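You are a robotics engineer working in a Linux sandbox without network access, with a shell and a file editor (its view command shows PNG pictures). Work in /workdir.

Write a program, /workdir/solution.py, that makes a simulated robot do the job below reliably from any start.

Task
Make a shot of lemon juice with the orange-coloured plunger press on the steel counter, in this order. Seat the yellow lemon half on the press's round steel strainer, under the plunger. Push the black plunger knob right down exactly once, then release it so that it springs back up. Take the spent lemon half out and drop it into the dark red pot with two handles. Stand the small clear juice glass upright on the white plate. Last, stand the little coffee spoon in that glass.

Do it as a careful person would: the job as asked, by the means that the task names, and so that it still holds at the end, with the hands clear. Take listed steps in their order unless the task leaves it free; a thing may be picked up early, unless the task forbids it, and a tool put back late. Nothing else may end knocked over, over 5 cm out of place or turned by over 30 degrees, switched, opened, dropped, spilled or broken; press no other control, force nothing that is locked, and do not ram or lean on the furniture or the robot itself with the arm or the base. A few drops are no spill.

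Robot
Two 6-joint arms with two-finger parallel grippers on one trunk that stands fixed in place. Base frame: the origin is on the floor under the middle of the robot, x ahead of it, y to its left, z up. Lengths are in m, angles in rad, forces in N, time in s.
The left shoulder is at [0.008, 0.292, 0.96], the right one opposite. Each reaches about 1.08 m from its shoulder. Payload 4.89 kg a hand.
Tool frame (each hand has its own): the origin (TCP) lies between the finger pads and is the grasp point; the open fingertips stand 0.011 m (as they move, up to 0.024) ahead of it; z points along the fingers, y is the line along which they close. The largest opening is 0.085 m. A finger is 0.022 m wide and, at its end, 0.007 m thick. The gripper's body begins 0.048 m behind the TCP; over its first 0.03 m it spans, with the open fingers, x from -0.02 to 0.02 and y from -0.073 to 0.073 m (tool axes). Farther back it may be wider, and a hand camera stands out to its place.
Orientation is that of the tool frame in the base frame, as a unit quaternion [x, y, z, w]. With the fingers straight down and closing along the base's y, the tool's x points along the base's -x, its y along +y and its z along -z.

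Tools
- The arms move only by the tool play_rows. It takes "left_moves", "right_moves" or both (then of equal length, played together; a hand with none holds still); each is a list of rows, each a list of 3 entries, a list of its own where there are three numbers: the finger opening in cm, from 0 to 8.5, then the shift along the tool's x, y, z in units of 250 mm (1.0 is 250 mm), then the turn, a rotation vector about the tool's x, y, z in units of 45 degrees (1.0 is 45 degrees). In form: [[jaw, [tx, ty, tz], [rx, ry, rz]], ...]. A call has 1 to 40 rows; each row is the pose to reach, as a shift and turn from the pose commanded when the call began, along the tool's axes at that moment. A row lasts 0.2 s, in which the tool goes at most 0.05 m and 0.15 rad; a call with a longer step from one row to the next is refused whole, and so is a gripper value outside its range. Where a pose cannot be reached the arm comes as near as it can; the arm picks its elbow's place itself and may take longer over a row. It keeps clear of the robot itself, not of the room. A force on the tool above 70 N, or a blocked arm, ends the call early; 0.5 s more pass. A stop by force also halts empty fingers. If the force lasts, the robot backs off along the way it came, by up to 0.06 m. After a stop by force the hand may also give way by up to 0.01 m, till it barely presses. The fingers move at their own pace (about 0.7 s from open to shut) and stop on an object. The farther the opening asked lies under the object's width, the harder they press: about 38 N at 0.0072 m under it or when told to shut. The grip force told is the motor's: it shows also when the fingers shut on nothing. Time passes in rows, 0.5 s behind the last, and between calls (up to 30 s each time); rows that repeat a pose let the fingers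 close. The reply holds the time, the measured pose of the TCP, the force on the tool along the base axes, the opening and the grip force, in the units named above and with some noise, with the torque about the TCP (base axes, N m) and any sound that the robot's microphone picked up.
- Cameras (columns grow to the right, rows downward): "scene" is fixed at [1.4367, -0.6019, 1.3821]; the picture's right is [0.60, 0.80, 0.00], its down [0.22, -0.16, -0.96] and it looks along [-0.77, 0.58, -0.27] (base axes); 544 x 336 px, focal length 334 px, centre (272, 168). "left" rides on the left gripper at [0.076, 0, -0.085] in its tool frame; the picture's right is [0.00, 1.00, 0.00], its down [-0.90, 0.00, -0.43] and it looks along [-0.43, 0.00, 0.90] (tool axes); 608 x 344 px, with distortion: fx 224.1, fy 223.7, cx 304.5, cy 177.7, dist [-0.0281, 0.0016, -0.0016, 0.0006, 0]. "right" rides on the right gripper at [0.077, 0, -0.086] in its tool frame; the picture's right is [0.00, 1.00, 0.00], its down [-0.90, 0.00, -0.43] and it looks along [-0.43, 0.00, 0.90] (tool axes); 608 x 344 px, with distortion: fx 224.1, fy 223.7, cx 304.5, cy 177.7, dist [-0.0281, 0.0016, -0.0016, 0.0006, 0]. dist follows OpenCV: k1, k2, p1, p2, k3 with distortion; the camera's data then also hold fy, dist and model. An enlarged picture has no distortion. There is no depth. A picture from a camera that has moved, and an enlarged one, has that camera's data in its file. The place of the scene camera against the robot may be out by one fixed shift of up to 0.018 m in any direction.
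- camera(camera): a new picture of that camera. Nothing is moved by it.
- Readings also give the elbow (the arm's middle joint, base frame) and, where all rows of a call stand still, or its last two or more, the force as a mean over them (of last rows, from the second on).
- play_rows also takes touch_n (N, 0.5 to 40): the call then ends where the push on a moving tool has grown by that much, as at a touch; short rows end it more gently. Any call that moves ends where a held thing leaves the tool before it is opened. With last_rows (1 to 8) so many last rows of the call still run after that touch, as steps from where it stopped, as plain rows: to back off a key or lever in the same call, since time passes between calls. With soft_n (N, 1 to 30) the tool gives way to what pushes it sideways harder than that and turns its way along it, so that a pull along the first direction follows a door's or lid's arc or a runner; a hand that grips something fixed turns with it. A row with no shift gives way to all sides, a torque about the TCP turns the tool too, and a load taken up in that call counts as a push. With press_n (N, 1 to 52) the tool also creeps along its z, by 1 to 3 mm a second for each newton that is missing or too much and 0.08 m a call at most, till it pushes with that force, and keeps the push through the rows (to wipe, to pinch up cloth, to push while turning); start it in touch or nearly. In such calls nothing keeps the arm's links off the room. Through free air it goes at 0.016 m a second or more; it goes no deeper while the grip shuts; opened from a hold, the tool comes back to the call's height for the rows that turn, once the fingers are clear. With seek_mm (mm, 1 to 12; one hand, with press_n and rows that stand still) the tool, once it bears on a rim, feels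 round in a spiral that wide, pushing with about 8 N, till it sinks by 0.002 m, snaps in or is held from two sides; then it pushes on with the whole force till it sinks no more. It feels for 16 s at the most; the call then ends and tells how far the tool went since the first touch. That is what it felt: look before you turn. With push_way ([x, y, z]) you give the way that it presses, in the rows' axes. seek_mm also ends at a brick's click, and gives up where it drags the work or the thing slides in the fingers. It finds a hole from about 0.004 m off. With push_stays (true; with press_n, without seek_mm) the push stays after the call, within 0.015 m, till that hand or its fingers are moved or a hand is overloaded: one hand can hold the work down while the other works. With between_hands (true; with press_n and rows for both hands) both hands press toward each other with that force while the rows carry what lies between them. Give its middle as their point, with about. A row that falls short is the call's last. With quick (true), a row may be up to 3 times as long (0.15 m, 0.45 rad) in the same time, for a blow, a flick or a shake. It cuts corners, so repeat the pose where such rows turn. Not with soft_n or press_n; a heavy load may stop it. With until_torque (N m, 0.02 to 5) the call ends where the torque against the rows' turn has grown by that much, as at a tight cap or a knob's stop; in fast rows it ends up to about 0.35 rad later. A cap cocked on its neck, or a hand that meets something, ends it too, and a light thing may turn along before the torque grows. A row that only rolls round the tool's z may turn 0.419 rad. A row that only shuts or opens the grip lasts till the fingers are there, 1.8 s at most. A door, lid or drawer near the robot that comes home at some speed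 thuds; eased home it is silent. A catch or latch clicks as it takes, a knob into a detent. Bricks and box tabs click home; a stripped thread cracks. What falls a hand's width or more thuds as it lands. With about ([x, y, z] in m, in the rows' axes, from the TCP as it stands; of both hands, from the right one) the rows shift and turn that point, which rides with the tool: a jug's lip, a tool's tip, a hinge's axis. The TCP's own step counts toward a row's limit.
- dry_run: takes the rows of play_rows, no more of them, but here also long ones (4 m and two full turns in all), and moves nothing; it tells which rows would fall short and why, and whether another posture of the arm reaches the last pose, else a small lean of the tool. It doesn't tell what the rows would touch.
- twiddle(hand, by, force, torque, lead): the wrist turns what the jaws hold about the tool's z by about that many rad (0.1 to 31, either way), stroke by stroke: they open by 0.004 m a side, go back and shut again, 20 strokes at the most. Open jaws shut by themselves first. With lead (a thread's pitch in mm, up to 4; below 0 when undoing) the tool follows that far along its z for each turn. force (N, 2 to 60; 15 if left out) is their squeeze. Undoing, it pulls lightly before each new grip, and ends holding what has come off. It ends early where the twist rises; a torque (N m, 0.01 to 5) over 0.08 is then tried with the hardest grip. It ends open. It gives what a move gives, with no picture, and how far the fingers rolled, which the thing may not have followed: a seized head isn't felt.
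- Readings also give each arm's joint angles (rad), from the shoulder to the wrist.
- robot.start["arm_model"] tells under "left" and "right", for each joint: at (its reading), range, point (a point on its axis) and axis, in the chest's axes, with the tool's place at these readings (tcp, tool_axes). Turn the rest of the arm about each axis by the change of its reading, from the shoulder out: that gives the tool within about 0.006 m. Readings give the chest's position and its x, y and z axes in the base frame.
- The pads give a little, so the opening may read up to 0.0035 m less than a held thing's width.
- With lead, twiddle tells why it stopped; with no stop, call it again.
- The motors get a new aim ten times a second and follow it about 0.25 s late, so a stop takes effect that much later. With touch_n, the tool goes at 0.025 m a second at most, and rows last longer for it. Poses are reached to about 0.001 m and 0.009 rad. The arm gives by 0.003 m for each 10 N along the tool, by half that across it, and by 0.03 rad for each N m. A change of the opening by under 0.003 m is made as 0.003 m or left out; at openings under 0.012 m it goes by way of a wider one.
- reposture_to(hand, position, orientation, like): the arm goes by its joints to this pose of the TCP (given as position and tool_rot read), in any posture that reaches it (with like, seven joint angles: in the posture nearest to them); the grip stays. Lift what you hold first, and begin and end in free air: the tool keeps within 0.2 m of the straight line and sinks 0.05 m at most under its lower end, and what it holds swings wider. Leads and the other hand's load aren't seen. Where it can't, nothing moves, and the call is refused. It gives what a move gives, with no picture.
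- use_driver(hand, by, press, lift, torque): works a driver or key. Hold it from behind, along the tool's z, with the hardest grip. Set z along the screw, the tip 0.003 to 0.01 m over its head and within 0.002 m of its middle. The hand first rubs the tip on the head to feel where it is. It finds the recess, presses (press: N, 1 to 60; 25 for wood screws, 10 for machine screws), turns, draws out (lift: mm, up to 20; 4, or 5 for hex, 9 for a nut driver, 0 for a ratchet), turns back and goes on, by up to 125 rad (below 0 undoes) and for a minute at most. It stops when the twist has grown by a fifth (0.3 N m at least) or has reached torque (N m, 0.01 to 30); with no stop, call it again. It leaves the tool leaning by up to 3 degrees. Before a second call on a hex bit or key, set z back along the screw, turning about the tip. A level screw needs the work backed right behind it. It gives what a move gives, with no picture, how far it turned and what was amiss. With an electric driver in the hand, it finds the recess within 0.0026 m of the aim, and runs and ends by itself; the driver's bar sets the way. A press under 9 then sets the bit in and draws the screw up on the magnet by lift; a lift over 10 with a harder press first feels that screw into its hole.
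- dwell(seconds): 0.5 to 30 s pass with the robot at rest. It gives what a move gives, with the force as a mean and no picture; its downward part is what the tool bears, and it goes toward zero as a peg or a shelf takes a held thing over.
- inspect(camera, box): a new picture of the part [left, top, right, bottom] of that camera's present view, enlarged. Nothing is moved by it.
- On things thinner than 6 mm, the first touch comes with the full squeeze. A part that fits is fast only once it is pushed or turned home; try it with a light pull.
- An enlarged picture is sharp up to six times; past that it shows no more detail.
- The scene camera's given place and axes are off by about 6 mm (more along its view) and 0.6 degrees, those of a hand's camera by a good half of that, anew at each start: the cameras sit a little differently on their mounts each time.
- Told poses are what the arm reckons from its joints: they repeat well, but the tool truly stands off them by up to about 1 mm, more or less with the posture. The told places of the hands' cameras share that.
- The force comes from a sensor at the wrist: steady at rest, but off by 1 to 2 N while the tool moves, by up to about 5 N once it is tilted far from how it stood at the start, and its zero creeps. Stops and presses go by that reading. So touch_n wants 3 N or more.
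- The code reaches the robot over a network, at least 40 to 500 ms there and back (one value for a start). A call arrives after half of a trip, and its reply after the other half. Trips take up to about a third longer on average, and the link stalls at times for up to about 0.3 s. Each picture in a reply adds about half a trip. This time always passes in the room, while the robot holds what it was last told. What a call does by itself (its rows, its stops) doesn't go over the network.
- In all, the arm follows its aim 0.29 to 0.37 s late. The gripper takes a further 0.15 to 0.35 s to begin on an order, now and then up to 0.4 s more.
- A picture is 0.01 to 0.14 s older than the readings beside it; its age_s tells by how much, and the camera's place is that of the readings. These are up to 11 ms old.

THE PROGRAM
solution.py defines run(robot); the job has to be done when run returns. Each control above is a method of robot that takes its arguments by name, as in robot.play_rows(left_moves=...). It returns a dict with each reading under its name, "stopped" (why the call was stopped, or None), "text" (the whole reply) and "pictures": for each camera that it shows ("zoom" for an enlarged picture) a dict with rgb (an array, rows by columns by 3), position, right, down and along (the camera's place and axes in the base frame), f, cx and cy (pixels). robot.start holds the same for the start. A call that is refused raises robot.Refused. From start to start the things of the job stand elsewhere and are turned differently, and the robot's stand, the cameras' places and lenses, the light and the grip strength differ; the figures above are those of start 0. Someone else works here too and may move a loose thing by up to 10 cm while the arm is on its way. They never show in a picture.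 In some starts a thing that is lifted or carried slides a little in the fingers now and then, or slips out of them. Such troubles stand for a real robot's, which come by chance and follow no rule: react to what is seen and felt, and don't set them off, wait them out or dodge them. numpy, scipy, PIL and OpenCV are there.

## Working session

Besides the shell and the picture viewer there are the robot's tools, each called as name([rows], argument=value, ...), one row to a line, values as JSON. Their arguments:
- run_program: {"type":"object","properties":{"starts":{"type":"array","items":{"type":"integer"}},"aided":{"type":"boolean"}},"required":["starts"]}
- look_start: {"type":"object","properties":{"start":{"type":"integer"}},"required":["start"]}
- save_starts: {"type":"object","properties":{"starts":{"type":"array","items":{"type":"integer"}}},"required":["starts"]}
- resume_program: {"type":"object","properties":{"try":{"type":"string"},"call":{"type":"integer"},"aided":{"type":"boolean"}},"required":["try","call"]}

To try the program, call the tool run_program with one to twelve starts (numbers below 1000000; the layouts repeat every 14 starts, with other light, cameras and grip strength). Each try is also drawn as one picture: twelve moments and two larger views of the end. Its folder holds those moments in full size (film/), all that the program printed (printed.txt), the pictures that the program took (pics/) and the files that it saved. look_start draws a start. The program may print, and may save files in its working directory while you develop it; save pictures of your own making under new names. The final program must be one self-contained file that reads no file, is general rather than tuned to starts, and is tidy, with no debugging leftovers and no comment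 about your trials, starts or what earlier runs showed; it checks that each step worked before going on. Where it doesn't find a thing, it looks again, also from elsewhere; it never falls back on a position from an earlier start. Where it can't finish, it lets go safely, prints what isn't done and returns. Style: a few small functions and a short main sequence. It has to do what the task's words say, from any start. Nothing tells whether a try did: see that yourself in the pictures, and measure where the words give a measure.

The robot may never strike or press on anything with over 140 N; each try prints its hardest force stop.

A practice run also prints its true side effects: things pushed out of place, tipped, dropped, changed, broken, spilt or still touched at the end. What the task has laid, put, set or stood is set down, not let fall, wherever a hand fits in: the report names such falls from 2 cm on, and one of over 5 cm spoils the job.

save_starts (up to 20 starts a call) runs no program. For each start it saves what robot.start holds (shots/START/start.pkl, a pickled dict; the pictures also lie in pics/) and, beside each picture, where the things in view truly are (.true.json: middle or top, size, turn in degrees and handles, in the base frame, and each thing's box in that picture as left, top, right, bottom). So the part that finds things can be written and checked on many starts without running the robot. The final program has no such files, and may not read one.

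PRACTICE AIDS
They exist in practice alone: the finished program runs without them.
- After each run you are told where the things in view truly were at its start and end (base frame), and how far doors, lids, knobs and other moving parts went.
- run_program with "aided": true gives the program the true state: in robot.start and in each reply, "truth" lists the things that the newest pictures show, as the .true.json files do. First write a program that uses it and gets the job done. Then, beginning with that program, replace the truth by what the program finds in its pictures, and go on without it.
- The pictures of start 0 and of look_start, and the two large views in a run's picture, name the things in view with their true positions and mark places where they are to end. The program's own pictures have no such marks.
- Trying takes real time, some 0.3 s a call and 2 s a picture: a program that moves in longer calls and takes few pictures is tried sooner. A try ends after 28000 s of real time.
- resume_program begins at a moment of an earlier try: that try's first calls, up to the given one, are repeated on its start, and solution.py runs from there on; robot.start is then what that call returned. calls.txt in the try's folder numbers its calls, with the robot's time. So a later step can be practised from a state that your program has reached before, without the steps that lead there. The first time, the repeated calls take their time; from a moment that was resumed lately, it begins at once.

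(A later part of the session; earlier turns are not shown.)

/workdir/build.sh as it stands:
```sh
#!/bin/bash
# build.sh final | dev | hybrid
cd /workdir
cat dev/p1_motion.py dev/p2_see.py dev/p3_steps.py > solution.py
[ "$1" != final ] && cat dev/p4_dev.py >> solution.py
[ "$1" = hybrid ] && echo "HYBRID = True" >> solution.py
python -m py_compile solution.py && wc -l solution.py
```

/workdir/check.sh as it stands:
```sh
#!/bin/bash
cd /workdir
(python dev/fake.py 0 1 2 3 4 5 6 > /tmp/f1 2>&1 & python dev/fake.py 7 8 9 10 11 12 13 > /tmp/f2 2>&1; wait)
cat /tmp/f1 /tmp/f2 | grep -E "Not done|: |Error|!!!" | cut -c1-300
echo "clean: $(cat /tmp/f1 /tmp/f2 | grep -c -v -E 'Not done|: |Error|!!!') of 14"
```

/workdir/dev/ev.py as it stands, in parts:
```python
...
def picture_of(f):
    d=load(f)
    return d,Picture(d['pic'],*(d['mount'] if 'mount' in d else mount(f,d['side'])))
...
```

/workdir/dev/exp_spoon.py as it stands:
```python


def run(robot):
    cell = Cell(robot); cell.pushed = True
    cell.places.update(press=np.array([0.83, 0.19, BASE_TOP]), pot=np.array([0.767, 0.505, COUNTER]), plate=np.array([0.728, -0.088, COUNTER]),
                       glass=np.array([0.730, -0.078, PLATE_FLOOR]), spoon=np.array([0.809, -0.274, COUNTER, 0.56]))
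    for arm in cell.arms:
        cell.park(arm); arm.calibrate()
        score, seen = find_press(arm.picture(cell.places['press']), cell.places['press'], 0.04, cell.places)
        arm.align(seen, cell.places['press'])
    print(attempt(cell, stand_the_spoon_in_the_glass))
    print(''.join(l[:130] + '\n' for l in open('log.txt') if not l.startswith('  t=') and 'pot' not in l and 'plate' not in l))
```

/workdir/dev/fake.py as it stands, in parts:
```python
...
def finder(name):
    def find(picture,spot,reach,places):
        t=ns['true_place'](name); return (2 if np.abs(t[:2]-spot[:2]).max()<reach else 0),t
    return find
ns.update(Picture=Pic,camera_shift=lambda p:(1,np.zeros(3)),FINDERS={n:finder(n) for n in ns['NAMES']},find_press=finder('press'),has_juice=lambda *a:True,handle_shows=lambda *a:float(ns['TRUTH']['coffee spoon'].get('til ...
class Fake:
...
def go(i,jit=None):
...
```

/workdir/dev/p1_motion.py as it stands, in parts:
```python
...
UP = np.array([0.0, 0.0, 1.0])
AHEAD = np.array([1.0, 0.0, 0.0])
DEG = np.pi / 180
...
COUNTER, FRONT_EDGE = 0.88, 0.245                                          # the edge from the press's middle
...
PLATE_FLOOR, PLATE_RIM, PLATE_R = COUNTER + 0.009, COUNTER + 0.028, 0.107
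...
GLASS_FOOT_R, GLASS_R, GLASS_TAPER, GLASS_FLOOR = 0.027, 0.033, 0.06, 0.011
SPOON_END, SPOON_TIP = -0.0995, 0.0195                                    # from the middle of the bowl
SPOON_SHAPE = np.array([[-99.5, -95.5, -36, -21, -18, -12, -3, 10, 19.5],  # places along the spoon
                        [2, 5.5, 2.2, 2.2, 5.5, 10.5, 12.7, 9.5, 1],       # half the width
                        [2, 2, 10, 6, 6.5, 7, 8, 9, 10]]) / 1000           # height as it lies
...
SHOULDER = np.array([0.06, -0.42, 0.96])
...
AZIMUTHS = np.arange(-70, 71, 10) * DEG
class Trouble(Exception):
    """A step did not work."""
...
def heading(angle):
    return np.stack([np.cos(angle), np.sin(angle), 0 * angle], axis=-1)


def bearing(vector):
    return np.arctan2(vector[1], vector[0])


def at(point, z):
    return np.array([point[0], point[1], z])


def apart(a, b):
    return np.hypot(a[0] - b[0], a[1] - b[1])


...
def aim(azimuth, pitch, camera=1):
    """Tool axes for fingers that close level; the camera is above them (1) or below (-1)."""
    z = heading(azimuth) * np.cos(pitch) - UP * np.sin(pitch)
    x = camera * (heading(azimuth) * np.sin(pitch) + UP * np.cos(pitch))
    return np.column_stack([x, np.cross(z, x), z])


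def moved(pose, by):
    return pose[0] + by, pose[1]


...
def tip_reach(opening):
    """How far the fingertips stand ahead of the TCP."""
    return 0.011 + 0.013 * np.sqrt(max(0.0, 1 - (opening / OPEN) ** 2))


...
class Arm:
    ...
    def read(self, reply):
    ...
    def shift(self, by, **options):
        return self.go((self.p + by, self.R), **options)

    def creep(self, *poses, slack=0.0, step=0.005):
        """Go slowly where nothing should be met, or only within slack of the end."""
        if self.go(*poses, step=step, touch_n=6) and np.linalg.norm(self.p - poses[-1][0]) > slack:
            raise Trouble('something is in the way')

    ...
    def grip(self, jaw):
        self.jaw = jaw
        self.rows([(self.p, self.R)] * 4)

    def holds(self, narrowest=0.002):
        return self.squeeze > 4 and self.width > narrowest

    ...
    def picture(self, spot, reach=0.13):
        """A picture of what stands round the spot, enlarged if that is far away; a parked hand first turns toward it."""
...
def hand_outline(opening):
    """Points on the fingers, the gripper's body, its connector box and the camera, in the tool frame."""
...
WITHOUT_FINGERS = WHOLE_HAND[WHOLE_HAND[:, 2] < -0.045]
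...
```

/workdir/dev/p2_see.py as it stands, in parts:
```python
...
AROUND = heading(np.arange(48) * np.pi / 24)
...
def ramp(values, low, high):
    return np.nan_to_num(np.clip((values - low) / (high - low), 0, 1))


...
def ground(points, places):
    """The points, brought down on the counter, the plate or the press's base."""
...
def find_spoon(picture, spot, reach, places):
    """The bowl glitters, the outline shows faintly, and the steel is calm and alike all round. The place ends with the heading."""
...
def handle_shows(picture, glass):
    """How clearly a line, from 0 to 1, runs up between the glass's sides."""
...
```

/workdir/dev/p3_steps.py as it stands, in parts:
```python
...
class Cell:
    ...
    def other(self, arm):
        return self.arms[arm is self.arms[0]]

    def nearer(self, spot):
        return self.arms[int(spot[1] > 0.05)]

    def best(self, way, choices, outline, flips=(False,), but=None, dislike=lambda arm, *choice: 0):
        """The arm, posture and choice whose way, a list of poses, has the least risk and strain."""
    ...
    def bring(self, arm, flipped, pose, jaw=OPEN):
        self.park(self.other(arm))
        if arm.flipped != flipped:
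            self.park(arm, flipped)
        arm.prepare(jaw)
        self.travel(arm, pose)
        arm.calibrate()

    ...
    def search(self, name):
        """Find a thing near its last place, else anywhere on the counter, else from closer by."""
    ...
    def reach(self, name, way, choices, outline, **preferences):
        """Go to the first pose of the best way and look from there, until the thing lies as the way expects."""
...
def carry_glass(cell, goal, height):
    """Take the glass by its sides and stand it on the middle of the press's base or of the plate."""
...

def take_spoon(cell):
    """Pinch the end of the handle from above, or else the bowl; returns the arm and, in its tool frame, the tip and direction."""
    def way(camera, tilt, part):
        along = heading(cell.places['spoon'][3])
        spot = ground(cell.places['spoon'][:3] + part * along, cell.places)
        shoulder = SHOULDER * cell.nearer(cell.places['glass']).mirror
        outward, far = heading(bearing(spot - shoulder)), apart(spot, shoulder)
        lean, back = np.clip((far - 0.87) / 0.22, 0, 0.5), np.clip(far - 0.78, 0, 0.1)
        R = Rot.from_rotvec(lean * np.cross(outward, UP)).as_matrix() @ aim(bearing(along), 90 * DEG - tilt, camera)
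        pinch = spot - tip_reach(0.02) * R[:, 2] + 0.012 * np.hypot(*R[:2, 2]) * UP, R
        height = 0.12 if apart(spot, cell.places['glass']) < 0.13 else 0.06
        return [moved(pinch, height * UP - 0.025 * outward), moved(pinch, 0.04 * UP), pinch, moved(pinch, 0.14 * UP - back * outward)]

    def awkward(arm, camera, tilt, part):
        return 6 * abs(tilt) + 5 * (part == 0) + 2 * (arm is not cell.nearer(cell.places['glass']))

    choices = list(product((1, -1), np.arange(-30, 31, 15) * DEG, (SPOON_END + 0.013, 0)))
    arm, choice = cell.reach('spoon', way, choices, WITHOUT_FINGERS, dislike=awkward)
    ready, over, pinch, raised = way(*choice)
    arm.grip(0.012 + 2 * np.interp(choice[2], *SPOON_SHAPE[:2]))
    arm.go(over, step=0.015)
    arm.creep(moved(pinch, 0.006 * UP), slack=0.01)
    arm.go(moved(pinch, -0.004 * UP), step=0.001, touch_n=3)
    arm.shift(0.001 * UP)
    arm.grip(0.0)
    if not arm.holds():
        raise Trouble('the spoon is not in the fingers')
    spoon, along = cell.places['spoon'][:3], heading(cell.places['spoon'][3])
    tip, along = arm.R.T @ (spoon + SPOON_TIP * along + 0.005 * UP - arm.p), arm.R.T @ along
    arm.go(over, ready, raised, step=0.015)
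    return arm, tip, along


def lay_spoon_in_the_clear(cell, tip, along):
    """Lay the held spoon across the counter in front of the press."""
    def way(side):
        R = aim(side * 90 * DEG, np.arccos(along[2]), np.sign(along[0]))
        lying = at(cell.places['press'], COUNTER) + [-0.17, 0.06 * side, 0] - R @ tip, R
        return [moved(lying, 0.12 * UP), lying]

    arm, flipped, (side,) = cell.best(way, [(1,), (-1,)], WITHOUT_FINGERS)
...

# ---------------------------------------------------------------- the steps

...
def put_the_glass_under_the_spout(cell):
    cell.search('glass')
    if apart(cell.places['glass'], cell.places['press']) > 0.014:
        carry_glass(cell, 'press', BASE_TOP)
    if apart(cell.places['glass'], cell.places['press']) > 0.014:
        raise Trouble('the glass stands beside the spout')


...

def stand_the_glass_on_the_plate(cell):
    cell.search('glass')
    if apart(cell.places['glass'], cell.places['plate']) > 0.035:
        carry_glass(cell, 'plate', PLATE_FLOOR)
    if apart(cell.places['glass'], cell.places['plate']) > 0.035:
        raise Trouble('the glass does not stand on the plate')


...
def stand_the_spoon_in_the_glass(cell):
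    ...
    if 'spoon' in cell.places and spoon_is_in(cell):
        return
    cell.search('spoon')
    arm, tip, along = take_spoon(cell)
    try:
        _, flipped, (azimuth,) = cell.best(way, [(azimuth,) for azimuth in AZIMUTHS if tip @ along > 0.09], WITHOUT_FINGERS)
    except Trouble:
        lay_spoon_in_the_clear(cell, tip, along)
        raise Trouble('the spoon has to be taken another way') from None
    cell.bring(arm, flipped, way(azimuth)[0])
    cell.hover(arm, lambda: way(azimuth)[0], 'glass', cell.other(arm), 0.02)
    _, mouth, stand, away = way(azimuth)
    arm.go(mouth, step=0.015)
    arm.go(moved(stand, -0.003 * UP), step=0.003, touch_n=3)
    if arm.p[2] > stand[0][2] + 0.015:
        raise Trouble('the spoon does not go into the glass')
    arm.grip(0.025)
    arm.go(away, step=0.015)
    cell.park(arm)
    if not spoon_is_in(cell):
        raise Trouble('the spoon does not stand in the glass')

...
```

```bash
cd /workdir && cat > dev/st2.py <<'E'
import sys; sys.path.insert(0,'dev')
from ev import *
for f in sys.argv[1:]:
    d,pic=picture_of(f); P=d['P']; t=d['truth']['coffee spoon']; g=d['spot']
    s,p=find_spoon(pic,g[:3],0.13,{k:P[k] for k in ('press','plate')})
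    print(f[5:-10],d['side'][0],'IN ' if t['centre'][2]>0.92 else 'out','handle %.2f'%handle_shows(pic,g),'lying %.2f'%s,'d %.3f'%apart(p,g))
E
ls runs/*/*stood.pkl > /tmp/l; (python dev/st2.py $(head -55 /tmp/l) > /tmp/o1 & python dev/st2.py $(tail -n +56 /tmp/l) > /tmp/o2; wait); cat /tmp/o1 /tmp/o2 > /tmp/o; echo IN; grep IN /tmp/o | sort -k7 -n | tail -8;  grep IN /tmp/o | sort -k5 -n | head -8; echo OUT; grep out /tmp/o | awk '{print $1,$2,$5,$7,$9}' | paste - - - 
```

```text
IN
025_start67/073 r IN  handle 0.68 lying 0.87 d 0.084
025_start71/078 l IN  handle 0.72 lying 0.87 d 0.142
025_start70/074 l IN  handle 0.76 lying 0.90 d 0.096
025_start71/077 r IN  handle 0.65 lying 0.91 d 0.099
025_start75/074 l IN  handle 0.79 lying 0.91 d 0.099
022_start50/076 l IN  handle 0.84 lying 0.92 d 0.059
025_start70/073 r IN  handle 0.84 lying 0.95 d 0.082
025_start68/109 l IN  handle 0.84 lying 0.98 d 0.106
025_start78/073 r IN  handle 0.54 lying 0.72 d 0.121
022_start50/075 r IN  handle 0.64 lying 0.71 d 0.127
025_start71/077 r IN  handle 0.65 lying 0.91 d 0.099
022_start51/071 r IN  handle 0.66 lying 0.64 d 0.092
025_start67/073 r IN  handle 0.68 lying 0.87 d 0.084
025_start69/087 r IN  handle 0.69 lying 0.75 d 0.081
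025_start79/069 r IN  handle 0.69 lying 0.79 d 0.131
025_start86/095 r IN  handle 0.71 lying 0.70 d 0.095
OUT
025_start66/071 r 0.13 0.71 0.085	025_start66/072 l 0.19 0.79 0.054	025_start68/094 r 0.06 0.63 0.091
025_start68/095 l 0.04 0.85 0.148	025_start68/102 r 0.06 0.58 0.110	025_start68/103 l 0.03 0.89 0.105
025_start69/081 r 0.11 0.70 0.058	025_start69/082 l 0.03 0.87 0.159	025_start71/071 r 0.12 0.78 0.088
025_start71/072 l 0.06 0.83 0.048	025_start74/075 r 0.22 1.13 0.053	025_start74/076 l 0.26 0.91 0.052
025_start74/081 r 0.23 1.23 0.052	025_start74/082 l 0.26 0.94 0.052	025_start74/087 r 0.23 1.22 0.052
025_start74/088 l 0.24 0.97 0.054	025_start74/093 r 0.23 1.17 0.052	025_start74/094 l 0.26 0.95 0.053
032_start74/008 r 0.20 1.12 0.053	032_start74/009 l 0.20 0.95 0.136	032_start74/016 r 0.36 1.29 0.054
032_start74/017 l 0.24 1.06 0.051	032_start74/024 r 0.10 1.28 0.070	032_start74/025 l 0.49 1.11 0.067
032_start74/032 r 0.25 1.35 0.070	032_start74/033 l 0.17 1.08 0.068	032_start74/040 r 0.12 1.30 0.073
032_start74/041 l 0.26 1.11 0.070	032_start74/048 r 0.46 1.34 0.074	032_start74/049 l 0.62 1.11 0.073Traceback (most recent call last):
  File "/workdir/dev/st2.py", line 4, in <module>
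    d,pic=picture_of(f); P=d['P']; t=d['truth']['coffee spoon']; g=d['spot']
                                                                   ~^^^^^^^^
KeyError: 'spot'
```

```bash
cd /workdir && cp dev/p3_steps.py dev/old/p3_032.py && python - <<'E'
p='dev/p3_steps.py'; s=open(p).read()
a=s.index('def take_spoon(cell):'); b=s.index('# ---------------------------------------------------------------- the steps')
s=s[:a]+'''def take_spoon(cell):
    """Pinch the end of the handle from above, or else another part; returns the arm and, in its tool frame, the tip and direction."""
    def spot_on(part):
        return ground(cell.places['spoon'][:3] + part * heading(cell.places['spoon'][3]), cell.places)

    def way(camera, tilt, part):
        spot, shoulder = spot_on(part), SHOULDER * cell.nearer(cell.places['plate']).mirror
        outward, far = heading(bearing(spot - shoulder)), apart(spot, shoulder)
        lean, back = np.clip((far - 0.87) / 0.22, 0, 0.5), np.clip(far - 0.78, 0, 0.1)
        R = Rot.from_rotvec(lean * np.cross(outward, UP)).as_matrix() @ aim(cell.places['spoon'][3], 90 * DEG - tilt, camera)
        pinch = spot - tip_reach(0.02) * R[:, 2] + 0.012 * np.hypot(*R[:2, 2]) * UP, R
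        aside = 0.12 * UP if apart(spot, cell.places['glass']) < 0.14 else 0.06 * UP - 0.025 * outward
        return [moved(pinch, aside), moved(pinch, 0.04 * UP), pinch, moved(pinch, 0.14 * UP - back * outward)]

    def awkward(arm, camera, tilt, part):
        slope = ground(spot_on(part) + 0.02 * AROUND, cell.places)[:, 2].max() - spot_on(part)[2]
        return 6 * abs(tilt) + 5 * (part > parts[0]) + (part == 0) + 1000 * slope + 2 * (arm is not cell.nearer(cell.places['plate']))

    parts, outline = (SPOON_END + 0.013, -0.06, 0), hand_outline(0.03)
    choices = list(product((1, -1), np.arange(-30, 31, 15) * DEG, parts))
    arm, choice = cell.reach('spoon', way, choices, outline[outline[:, 2] < 0], dislike=awkward)
    ready, over, pinch, raised = way(*choice)
    arm.grip(0.012 + 2 * np.interp(choice[2], *SPOON_SHAPE[:2]))
    arm.go(over, step=0.015)
    arm.creep(moved(pinch, 0.006 * UP), slack=0.01)
    arm.go(moved(pinch, -0.004 * UP), step=0.001, touch_n=3)
    arm.shift(0.001 * UP)
    arm.grip(0.0)
    if not arm.holds():
        raise Trouble('the spoon is not in the fingers')
    spoon, along = cell.places['spoon'][:3], heading(cell.places['spoon'][3])
    tip, along = arm.R.T @ (spoon + SPOON_TIP * along + 0.005 * UP - arm.p), arm.R.T @ along
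    arm.go(over, ready, raised, step=0.015)
    return arm, tip, along


def lay_spoon_in_the_clear(cell, arm, tip, along):
    """Lay the held spoon across the counter in front of the press."""
    def way(side):
        R = aim(side * 90 * DEG, np.arccos(along[2]), np.sign(along[0]))
        lying = middle + (0.04 + SPOON_TIP) * R @ along - R @ tip, R
        return [moved(lying, 0.12 * UP), lying]

    middle = at(cell.places['press'] - 0.17 * AHEAD, COUNTER)
    _, flipped, (side,) = cell.best(way, [(1,), (-1,)], WITHOUT_FINGERS)
    above, lying = way(side)
    cell.bring(arm, flipped, above)
    arm.go(lying, step=0.004, touch_n=3)
    arm.grip(0.04)
    cell.places['spoon'] = np.r_[middle + 0.04 * arm.R @ along, side * 90 * DEG]
    arm.go(above, step=0.02)


'''+s[b:]
a=s.index('def stand_the_glass_on_the_plate(cell):'); b=s.index("    cell.bring(arm, flipped, way(azimuth)[0])\n    cell.hover")
s=s[:a]+'''def glass_is_on_the_plate(cell):
    return apart(cell.places['glass'], cell.places['plate']) < 0.035


def stand_the_glass_on_the_plate(cell):
    cell.search('glass')
    if not glass_is_on_the_plate(cell):
        carry_glass(cell, 'plate', PLATE_FLOOR)
    if not glass_is_on_the_plate(cell):
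        raise Trouble('the glass does not stand on the plate')


def spoon_is_in(cell):
    """The handle has to show between the glass's sides, the more clearly if a spoon seems to lie beside it."""
    cell.search('glass')
    glass = cell.places['glass']
    pictures = [arm.picture(glass) for arm in cell.arms]
    lying = max(find_spoon(picture, glass, 0.1, cell.places)[0] for picture in pictures)
    return np.mean([handle_shows(picture, glass) for picture in pictures]) > 0.45 + 0.3 * ramp(lying, 1, 1.3)


def free_the_spoon(cell):
    """If the spoon lies on the plate, the glass waits under the spout while the spoon is taken off."""
    cell.search('spoon')
    if apart(cell.places['spoon'][:3] - 0.04 * heading(cell.places['spoon'][3]), cell.places['plate']) < PLATE_R + 0.015:
        put_the_glass_under_the_spout(cell)
        lay_spoon_in_the_clear(cell, *take_spoon(cell))


def stand_the_spoon_in_the_glass(cell):
    def way(azimuth):
        R = aim(azimuth, np.arcsin(along[2]) + 17 * DEG, -np.sign(along[0]))
        stand = cell.places['glass'] + GLASS_FLOOR * UP - 0.008 * heading(azimuth) - R @ tip, R
        over = moved(stand, 0.135 * UP + 0.006 * heading(azimuth))
        return [over, moved(over, -0.04 * UP), stand, moved(stand, 0.04 * UP - 0.08 * heading(azimuth))]

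    if 'spoon' in cell.places and spoon_is_in(cell):
        return
    free_the_spoon(cell)
    stand_the_glass_on_the_plate(cell)
    arm, tip, along = take_spoon(cell)
    try:
        _, flipped, (azimuth,) = cell.best(way, [(azimuth,) for azimuth in AZIMUTHS if tip @ along > 0.09], WITHOUT_FINGERS)
    except Trouble:
        lay_spoon_in_the_clear(cell, arm, tip, along)
        raise Trouble('the spoon has to be taken another way') from None
'''+s[b:]
s=s.replace('''cell.other(arm), 0.02)
    _, mouth, stand, away''','''cell.other(arm), 0.02)
    if not glass_is_on_the_plate(cell):
        raise Trouble('the glass has been moved')
    _, mouth, stand, away''')
open(p,'w').write(s)
p='dev/fake.py'; s=open(p).read()
s=s.replace("find_press=finder('press'),","find_press=finder('press'),find_spoon=lambda *a:(0,0),")
open(p,'w').write(s)
E
(python dev/fake_spoon.py 1 40 > /tmp/s1 2>&1 & python dev/fake_spoon.py 2 40 > /tmp/s2 2>&1; wait); cat /tmp/s1 /tmp/s2 | sed 's/the spoon in the glass: //g; s/the spoon has to be taken another way/AGAIN/g; s/right/R/g; s/left/L/g; s/False//g; s/gaps//g' | grep -E "FAILED|failed|Error|!!!" | cut -c1-330; cat /tmp/s1 /tmp/s2 | wc -l; ./check.sh
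```

```text
8 {'along': -103, 'across': -64, 'press': 174, 'yaw': 150} FAILED ['L True [ 0 15 0]  0.016 0.067', 'R  [57 0 -3]  0.014 0.135', ' there is no clear way to reach it', 'R  [57 0 -3]  0.014 0.135', ' there is no clear way to reach it']
8 {'along': -167, 'across': -70, 'press': 140, 'yaw': -108} FAILED ['R  [57 0 -5]  0.022 0.088', ' there is no clear way to reach it', 'R  [57 0 -5]  0.022 0.088', ' there is no clear way to reach it', 'R  [57 0 -5]  0.022 0.088']
failed 2 of 40
1 {'along': -7, 'across': -108, 'press': 262, 'yaw': 77} FAILED ['R True [20 15 0]  0.016 0.083', ' there is no clear way to reach it', ' there is no clear way to reach it', ' there is no clear way to reach it', ' there is no clear way to reach it']
failed 1 of 40
59
12 cpu 6 t 481 pics 84  | L [ 0 57] .099 0.146 | Lf [-10 15 0] .025 .086 | R [60 40] .01 .064 | L [-10] .032 0.169 | | L [-30 0] .01 .074 | Lf [-10 15 -25] .016 .081 | R [57 0 0] .025 0.119 R [-57] .04 .076 stand the spoon in the glass: the spoon has to be taken another way R [57 0 -5] .024 .097 R [
clean: 13 of 14
```

```bash
cd /workdir && python - <<'E'
p='dev/p3_steps.py'; s=open(p).read()
s=s.replace("    parts, outline = (SPOON_END + 0.013, -0.06, 0), hand_outline(0.03)\n","    parts = SPOON_END + 0.013, -0.06, 0\n")
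s=s.replace("outline[outline[:, 2] < 0]","WITHOUT_FINGERS")
open(p,'w').write(s)
E
(python dev/fake_spoon.py 1 40 > /tmp/s1 2>&1 & python dev/fake_spoon.py 2 40 > /tmp/s2 2>&1; wait); cat /tmp/s1 /tmp/s2 | sed 's/the spoon in the glass: //g; s/the spoon has to be taken another way/AGAIN/g; s/right/R/g; s/left/L/g; s/False//g; s/gaps//g' | grep -E "FAILED|failed|Error|!!!" | cut -c1-330; cat /tmp/s1 /tmp/s2 | wc -l; ./check.sh;  sed 's/the spoon in the glass: //g; s/the spoon has to be taken another way/AGAIN/g; s/right/R/g; s/left/L/g; s/False//g; s/gaps//g' /tmp/s1 | head -12 | cut -c1-260
```

```text
8 {'along': -103, 'across': -64, 'press': 174, 'yaw': 150} FAILED ['L True [ 0 15 0]  0.016 0.067', 'R  [57 0 -3]  0.039 0.135', ' there is no clear way to reach it', 'R  [57 0 -3]  0.039 0.135', ' there is no clear way to reach it']
8 {'along': -167, 'across': -70, 'press': 140, 'yaw': -108} FAILED ['R  [57 0 -5]  0.031 0.088', ' there is no clear way to reach it', 'R  [57 0 -5]  0.031 0.088', ' there is no clear way to reach it', 'R  [57 0 -5]  0.031 0.088']
failed 2 of 40
1 {'along': -7, 'across': -108, 'press': 262, 'yaw': 77} FAILED ['R True [20 15 0]  0.016 0.083', ' there is no clear way to reach it', ' there is no clear way to reach it', ' there is no clear way to reach it', ' there is no clear way to reach it']
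failed 1 of 40
59
clean: 14 of 14
6 {'along': -212, 'across': 58, 'press': 412, 'yaw': 162} ok ['R  [57 0 -5]  0.036 0.046', 'R  [-57]  0.038 0.083', ' AGAIN', 'R  [57 0 -5]  0.043 0.079', 'R  [-10]  0.019 0.074']
7 {'along': -44, 'across': 61, 'press': 312, 'yaw': 118} ok ['R True [10 15 0]  0.016 0.082', 'R  [57 0 -5]  0.054 0.193', 'R  [57]  0.04 0.078', 'R True [10 15 0]  0.016 0.079', 'R  [57 0 -5]  0.043 0.078']
5 {'along': 0, 'across': -35, 'press': 205, 'yaw': -132} ok ['R True [10 15 0]  0.016 0.086', 'R  [57 0 -5]  0.053 0.11', 'R  [-57]  0.036 0.078', 'R True [10 15 0]  0.016 0.081', 'R  [57 0 -5]  0.043 0.078']
5 {'along': -121, 'across': 89, 'press': 360, 'yaw': 90} ok ['R True [10 15 0]  0.016 0.086', 'R  [57 0 -5]  0.044 0.186', 'R  [-57]  0.029 0.078', 'R True [10 15 0]  0.016 0.081', 'R  [57 0 -5]  0.043 0.078']
5 {'along': 101, 'across': 30, 'press': 133, 'yaw': 15} ok ['R  [-57 0 0]  -0.002 0.024', 'R  [-57]  0.04 0.077', ' AGAIN', 'R  [57 0 -5]  0.043 0.078', 'R  [0]  0.019 0.084']
12 {'along': 6, 'across': 107, 'press': 327, 'yaw': 100} ok ['L  [ 0 28 0]  0.018 0.034', 'R  [-57 0 0]  0.044 0.177', 'R  [-57]  0.041 0.077', 'L True [-10 15 -25]  0.016 0.081', 'R  [57 0 -5]  0.049 0.097']
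9 {'along': -39, 'across': 67, 'press': 277, 'yaw': -177} ok ['R True [20 15 0]  0.016 0.083', 'R  [57 0 -5]  0.02 0.045', 'R  [-57]  0.033 0.072', 'R True [20 15 0]  0.016 0.081', 'R  [57 0 -5]  0.019 0.078']
7 {'along': -16, 'across': -71, 'press': 186, 'yaw': 121} ok ['R True [10 15 0]  0.016 0.082', 'R  [57 0 0]  0.013 0.05', 'R  [-57]  0.041 0.077', 'R True [10 15 0]  0.016 0.079', 'R  [57 0 -5]  0.043 0.078']
13 {'along': 18, 'across': 66, 'press': 256, 'yaw': 110} ok ['L True [-20 15 0]  0.016 0.086', 'R  [57 0 -5]  0.053 0.156', 'R  [57]  0.043 0.078', 'L True [-10 15 -25]  0.016 0.081', 'R  [-57 0 -5]  0.043 0.078']
3 {'along': 38, 'across': -83, 'press': 252, 'yaw': 32} ok ['R True [10 15 0]  0.016 0.086', 'R  [-57 0 -3]  0.049 0.051', 'R  [57]  0.039 0.074', 'R True [10 15 0]  0.016 0.081', 'R  [-57 0 -5]  0.043 0.078']
12 {'along': 37, 'across': -104, 'press': 164, 'yaw': 118} ok ['R  [57 15 0]  0.009 0.079', 'R  [57]  0.04 0.075', ' AGAIN', 'R  [-57 0 -5]  0.043 0.078', 'R  [30]  0.019 0.065']
9 {'along': 95, 'across': -43, 'press': 287, 'yaw': -86} ok ['R  [57 0 -3]  0.042 0.074', 'R  [57]  0.039 0.073', ' AGAIN', 'R  [-57 0 -5]  0.043 0.078', 'R  [30]  0.019 0.025']
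```

```bash
cd /workdir && sed -i "s/if not l.startswith('  t=') and 'pot' not in l and 'plate' not in l))/if l.startswith('plan') or 'WRONG' in l or 'MISSED' in l or 'stood' in l).replace('\\\\n\\\\n', '\\\\n'))/" dev/exp_spoon.py && tail -2 dev/exp_spoon.py && ./build.sh dev && cat dev/exp_spoon.py >> solution.py && python -m py_compile solution.py
```

```text
    print(attempt(cell, stand_the_spoon_in_the_glass))
    print(''.join(l[:130] + '\n' for l in open('log.txt') if l.startswith('plan') or 'WRONG' in l or 'MISSED' in l or 'stood' in l).replace('\n\n', '\n'))
1159 solution.py
```

resume_program(try="025_start74", call=228, aided=true)

```text
start 74: the program ran to its end; ended at 567 s after 68 calls; force stops 0; side effects: none; picture: runs/033_start74/film.png
truly, at the start (base frame, m): lemon half middle [0.711, -0.045, 0.902], turned 117.0 degrees; citrus press strainer top [0.83, 0.19, 1.034], turned 90.0 degrees; citrus press plunger middle [0.83, 0.19, 1.193], slid to -0.0 (shut 0.0, open 0.086); enamel pot middle [0.771, 0.507, 0.94], turned -55.0 degrees; small glass middle [0.787, 0.182, 0.942], turned -18.0 degrees; serving platter middle [0.729, -0.081, 0.894], turned 117.0 degrees; coffee spoon middle [0.776, -0.296, 0.885], turned 32.0 degrees
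truly, at the end (base frame, m): lemon half middle [0.802, 0.526, 0.898], turned 157.0 degrees; citrus press strainer top [0.83, 0.19, 1.034], turned 90.0 degrees; citrus press plunger middle [0.83, 0.19, 1.193], slid to -0.0 (shut 0.0, open 0.086); enamel pot middle [0.771, 0.507, 0.94], turned -55.0 degrees; small glass middle [0.833, 0.189, 0.942], turned -37.0 degrees; serving platter middle [0.729, -0.081, 0.894], turned 117.0 degrees; coffee spoon middle [0.783, -0.021, 0.904], turned -101.0 degrees
truly, parts that move: citrus press plunger slides from 0 (shut) to 86 (open) mm: -0 at the start, -0 to -0 on the way, -0 at the end; heat lamp switch turns from -30 (shut) to 30 (open) degrees: -30 at the start, -30 to -30 on the way, -30 at the end; napkin drawer slides from 0 (shut) to 400 (open) mm: 0 at the start, 0 to 0 on the way, 0 at the end; brava sauce pump head slides from 0 (shut) to 30 (open) mm: -0 at the start, -0 to -0 on the way, -0 at the end; alioli pump head slides from 0 (shut) to 30 (open) mm: -0 at the start, -0 to -0 on the way, -0 at the end
stand the spoon in the glass: stopped in row 14 (right hand): the held thing left the tool
True
PIC 8 stood l 0.2250965765529374
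PIC 9 stood l 0.2519361464299781
plan left True [-10  15   0] gaps 0.016 0.086
plan right False [57  0 -3] gaps 0.053 0.165
plan right False [57] gaps 0.039 0.073
PIC 21 stood l 0.6302750921060962
PIC 22 stood l 0.5251536051028467
```

```bash
cd /workdir && ls runs | tail -2 && grep -n "" runs/033_start74/log.txt | awk '/plan right False \[57  0/{f=1} f' | cut -c1-200 | head -40
```

```text
032_start74
033_start74
40:plan right False [57  0 -3] gaps 0.053 0.165
41:  t=500.8 l p=[0.5665 0.3624 1.2484] err=[1.6 1.3 0.2] F=[-1.9  4.3 -1.1] w=0.0851 g=0.1   
42:  t=502.5 l p=[0.5006 0.3498 1.3005] err=[ 0.6 -0.2  0.5] F=[-1.4  4.5 -1.3] w=0.0851 g=0.0   
43:  t=503.4 l p=[0.4998 0.3496 1.3004] err=[-0.2 -0.4  0.4] F=[-1.2  4.9 -1.4] w=0.0851 g=0.1   
44:  t=504.4 l p=[0.4994 0.35   1.2997] err=[-0.6  0.  -0.3] F=[-1.8  4.3 -1.3] w=0.0851 g=0.0   
45:  t=513.2 r p=[ 0.6673 -0.3001  1.1636] err=[-0.4  0.2 -1. ] F=[ 0.6  1.1 -1.1] w=0.0851 g=0.0   
46:  t=517.4 r p=[ 0.7466 -0.0761  0.9737] err=[0.1 0.6 1.1] F=[ 0.6 -0.1  0.3] w=0.0851 g=0.0   
47:  t=518.3 r p=[ 0.7465 -0.0763  0.9731] err=[0.  0.4 0.5] F=[ 0.3 -1.1  0.4] w=0.0851 g=0.2   
48:PIC 16 fingers r trust=0.52 [ 0.6 -0.1  3.3]
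49:PIC 17 spoon r rng=0.17 score=1.58 at=[ 0.76  -0.118  0.889 -1.768] err=[0.  0.7 0. ]  
50:  t=523.1 r p=[ 0.7468 -0.0771  0.9729] err=[ 0.3 -0.8 -0.2] F=[ 0.7 -0.5  0. ] w=0.0192 g=0.1   
51:  t=524.4 r p=[ 0.7716 -0.0596  0.9515] err=[ 0.1  0.  -1.1] F=[ 0.2 -0.1  0.1] w=0.0192 g=0.1   
52:  t=526.5 r p=[ 0.7714 -0.0598  0.9196] err=[-0.1 -0.2  1. ] F=[ 0.6 -0.3  0.6] w=0.0192 g=0.0 {'touch_n': 6}  
53:  t=529.0 r p=[ 0.7713 -0.0597  0.9133] err=[-0.2 -0.1  4.7] F=[ 1.1 -0.2  0.9] w=0.0192 g=0.1 {'touch_n': 3} stopped in row 10 (right hand): the force on the tool changed by as much as was asked; 
54:  t=530.0 r p=[ 0.7711 -0.0597  0.9147] err=[-0.2  0.   0.4] F=[ 1.  -0.1  0.1] w=0.0192 g=0.1   
55:  t=531.9 r p=[ 0.7711 -0.0597  0.9147] err=[0. 0. 0.] F=[ 1.2 -0.2  0.2] w=0.0088 g=39.0   
56:  t=535.0 r p=[ 0.7561 -0.0676  1.0523] err=[ 0.3 -0.1 -0.3] F=[ 0.6 -0.7 -0.9] w=0.0088 g=39.1   
57:plan right False [57] gaps 0.039 0.073
58:  t=538.4 r p=[0.7281 0.0342 1.0409] err=[ 29.4 -69.5   9.7] F=[ 0.9 -0.7  0.3] w=0.0 g=28.1  stopped in row 14 (right hand): the held thing left the tool; the commanded pose is now th 
59:  t=540.9 r p=[0.728  0.0343 1.0409] err=[-0.1  0.1  0. ] F=[ 1.1 -0.7  0.3] w=0.0851 g=0.0   
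60:  t=545.2 r p=[0.7281 0.0344 1.1307] err=[ 0.1 -0.1 -0.2] F=[ 0.4 -0.6 -0.2] w=0.0851 g=0.0 {'touch_n': 10}  
61:  t=550.5 r p=[ 0.7007 -0.2136  1.2807] err=[-0.9  0.4  0.4] F=[ 1.   1.8 -1.4] w=0.0851 g=0.1   
62:  t=555.6 r p=[ 0.5611 -0.3661  1.3279] err=[ 0.6 -0.4 -0.1] F=[ 1.1  1.8 -1. ] w=0.0851 g=0.0   
63:  t=559.1 r p=[ 0.4706 -0.4003  1.2998] err=[ 0.6 -0.3 -0.2] F=[ 1.9  1.1 -2. ] w=0.0851 g=0.1   
64:  t=560.1 r p=[ 0.4695 -0.3996  1.3   ] err=[-0.5  0.4  0. ] F=[ 1.3  0.9 -2.2] w=0.0851 g=0.1   
65:  t=561.8 r p=[ 0.4699 -0.4002  1.3002] err=[-0.1 -0.2  0.2] F=[ 1.2  2.  -1.7] w=0.0851 g=0.1   
66:PIC 18 plate r rng=0.68 score=1.89 at=[ 0.728 -0.087  0.88 ] err=[-0.9 -6.2  0. ]  
67:  t=563.9 l p=[0.4701 0.3999 1.2999] err=[ 0.1 -0.1 -0.1] F=[-0.6  1.5  0.6] w=0.0851 g=0.0   
68:PIC 19 pot l rng=0.62 score=2.34 at=[0.767 0.507 0.88 ] err=[-3.9  0.1  0. ]  
69:  t=566.3 l p=[0.4698 0.3993 1.3006] err=[-0.2 -0.7  0.6] F=[-1.1  2.1 -0.4] w=0.0851 g=0.1   
70:PIC 20 glass l rng=0.69 score=2.89 at=[0.835 0.187 0.892] err=[ 2.3 -2.3  0. ]  
71:PIC 21 stood l 0.6302750921060962
72:PIC 22 stood l 0.5251536051028467
```

View /workdir/runs/033_start74/film.png

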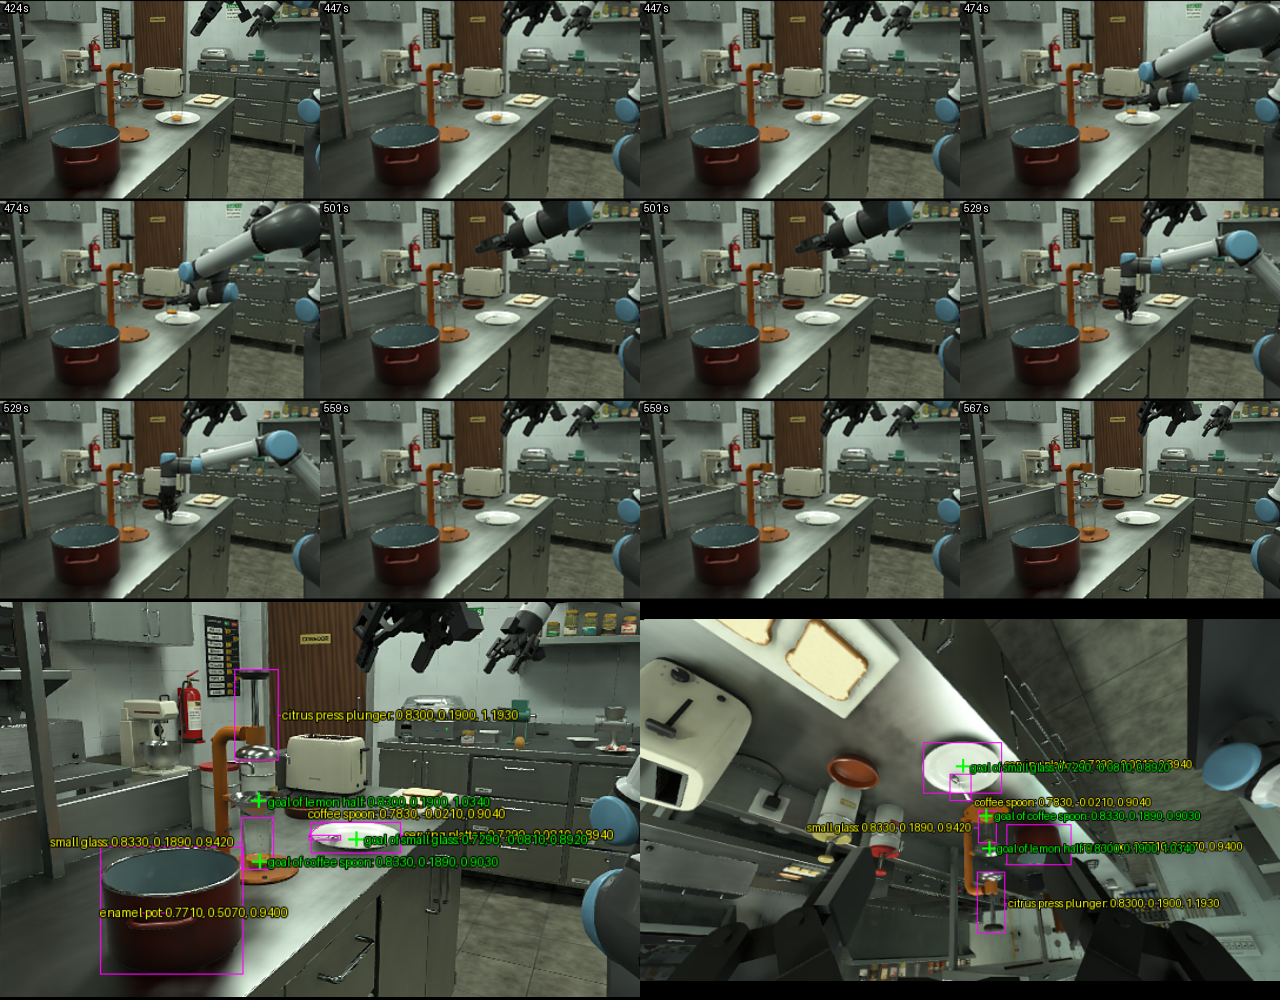

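```bash
cd /workdir && python - <<'E'
p='dev/p3_steps.py'; s=open(p).read()
s=s.replace('''    cell.search('glass')
    glass = cell.places['glass']
    pictures =''','''    cell.search('glass')
    if not glass_is_on_the_plate(cell):
        return False
    glass = cell.places['glass']
    pictures =''')
open(p,'w').write(s)
E
./build.sh dev && cat dev/exp_spoon.py >> solution.py && python -m py_compile solution.py && ./check.sh
```

```text
1161 solution.py
clean: 14 of 14
```

resume_program(try="025_start74", call=228, aided=true)

```text
start 74: the program ran to its end; ended at 1031 s after 278 calls; force stops 0; side effects: none; picture: runs/034_start74/film.png
truly, at the start (base frame, m): lemon half middle [0.711, -0.045, 0.902], turned 117.0 degrees; citrus press strainer top [0.83, 0.19, 1.034], turned 90.0 degrees; citrus press plunger middle [0.83, 0.19, 1.193], slid to -0.0 (shut 0.0, open 0.086); enamel pot middle [0.771, 0.507, 0.94], turned -55.0 degrees; small glass middle [0.787, 0.182, 0.942], turned -18.0 degrees; serving platter middle [0.729, -0.081, 0.894], turned 117.0 degrees; coffee spoon middle [0.776, -0.296, 0.885], turned 32.0 degrees
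truly, at the end (base frame, m): lemon half middle [0.802, 0.526, 0.898], turned 157.0 degrees; citrus press strainer top [0.83, 0.19, 1.034], turned 90.0 degrees; citrus press plunger middle [0.83, 0.19, 1.193], slid to -0.0 (shut 0.0, open 0.086); enamel pot middle [0.771, 0.507, 0.94], turned -55.0 degrees; small glass middle [0.728, -0.089, 0.939], turned -64.0 degrees; serving platter middle [0.729, -0.081, 0.894], turned 117.0 degrees; coffee spoon middle [0.734, -0.086, 0.95], turned -168.0 degrees
truly, parts that move: citrus press plunger slides from 0 (shut) to 86 (open) mm: -0 at the start, -0 to -0 on the way, -0 at the end; heat lamp switch turns from -30 (shut) to 30 (open) degrees: -30 at the start, -30 to -30 on the way, -30 at the end; napkin drawer slides from 0 (shut) to 400 (open) mm: 0 at the start, 0 to 0 on the way, 0 at the end; brava sauce pump head slides from 0 (shut) to 30 (open) mm: -0 at the start, -0 to -0 on the way, -0 at the end; alioli pump head slides from 0 (shut) to 30 (open) mm: -0 at the start, -0 to -0 on the way, -0 at the end
stand the spoon in the glass: the spoon is not in the fingers
stand the spoon in the glass: stopped in row 5 (right hand): the held thing left the tool
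stand the spoon in the glass: the spoon is not in the fingers
stand the spoon in the glass: stopped in row 11 (right hand): the held thing left the tool
stand the spoon in the glass: the spoon has to be taken another way
True
PIC 8 stood l 0.24360323259265004
PIC 9 stood l 0.22449492637796054
plan left True [-10  15   0] gaps 0.016 0.086
plan right False [57  0 -3] gaps 0.053 0.164
plan right False [57] gaps 0.039 0.073
plan left True [-10  15 -25] gaps 0.016 0.086
plan right False [-57   0  -5] gaps 0.043 0.078
PIC 29 stood l 0.20335775266765657
PIC 30 stood l 0.12463479389507666
plan right False [-57   0  -5] gaps 0.054 0.089
PIC 38 stood l 0.17519260598739067
PIC 39 stood l 0.11707726602296573
plan right False [-57   0  -5] gaps 0.055 0.089
PIC 47 stood l 0.20672881650593222
PIC 48 stood l 0.11783919627228552
plan right False [-57   0  -5] gaps 0.067 0.099
plan right False [0] gaps 0.018 0.063
PIC 56 stood l 0.20082492070038366
PIC 57 stood l 0.11395845979585353
plan right False [57  0  0] gaps 0.022 0.041
plan right False [-57] gaps 0.042 0.077
PIC 65 stood l 0.19990338534062096
PIC 66 stood l 0.14325991553625933
plan right False [57  0 -5] gaps 0.047 0.09
plan right False [20] gaps 0.018 0.041
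PIC 73 stood l 0.8022624760339049
PIC 74 stood l 0.8455303367939571
```

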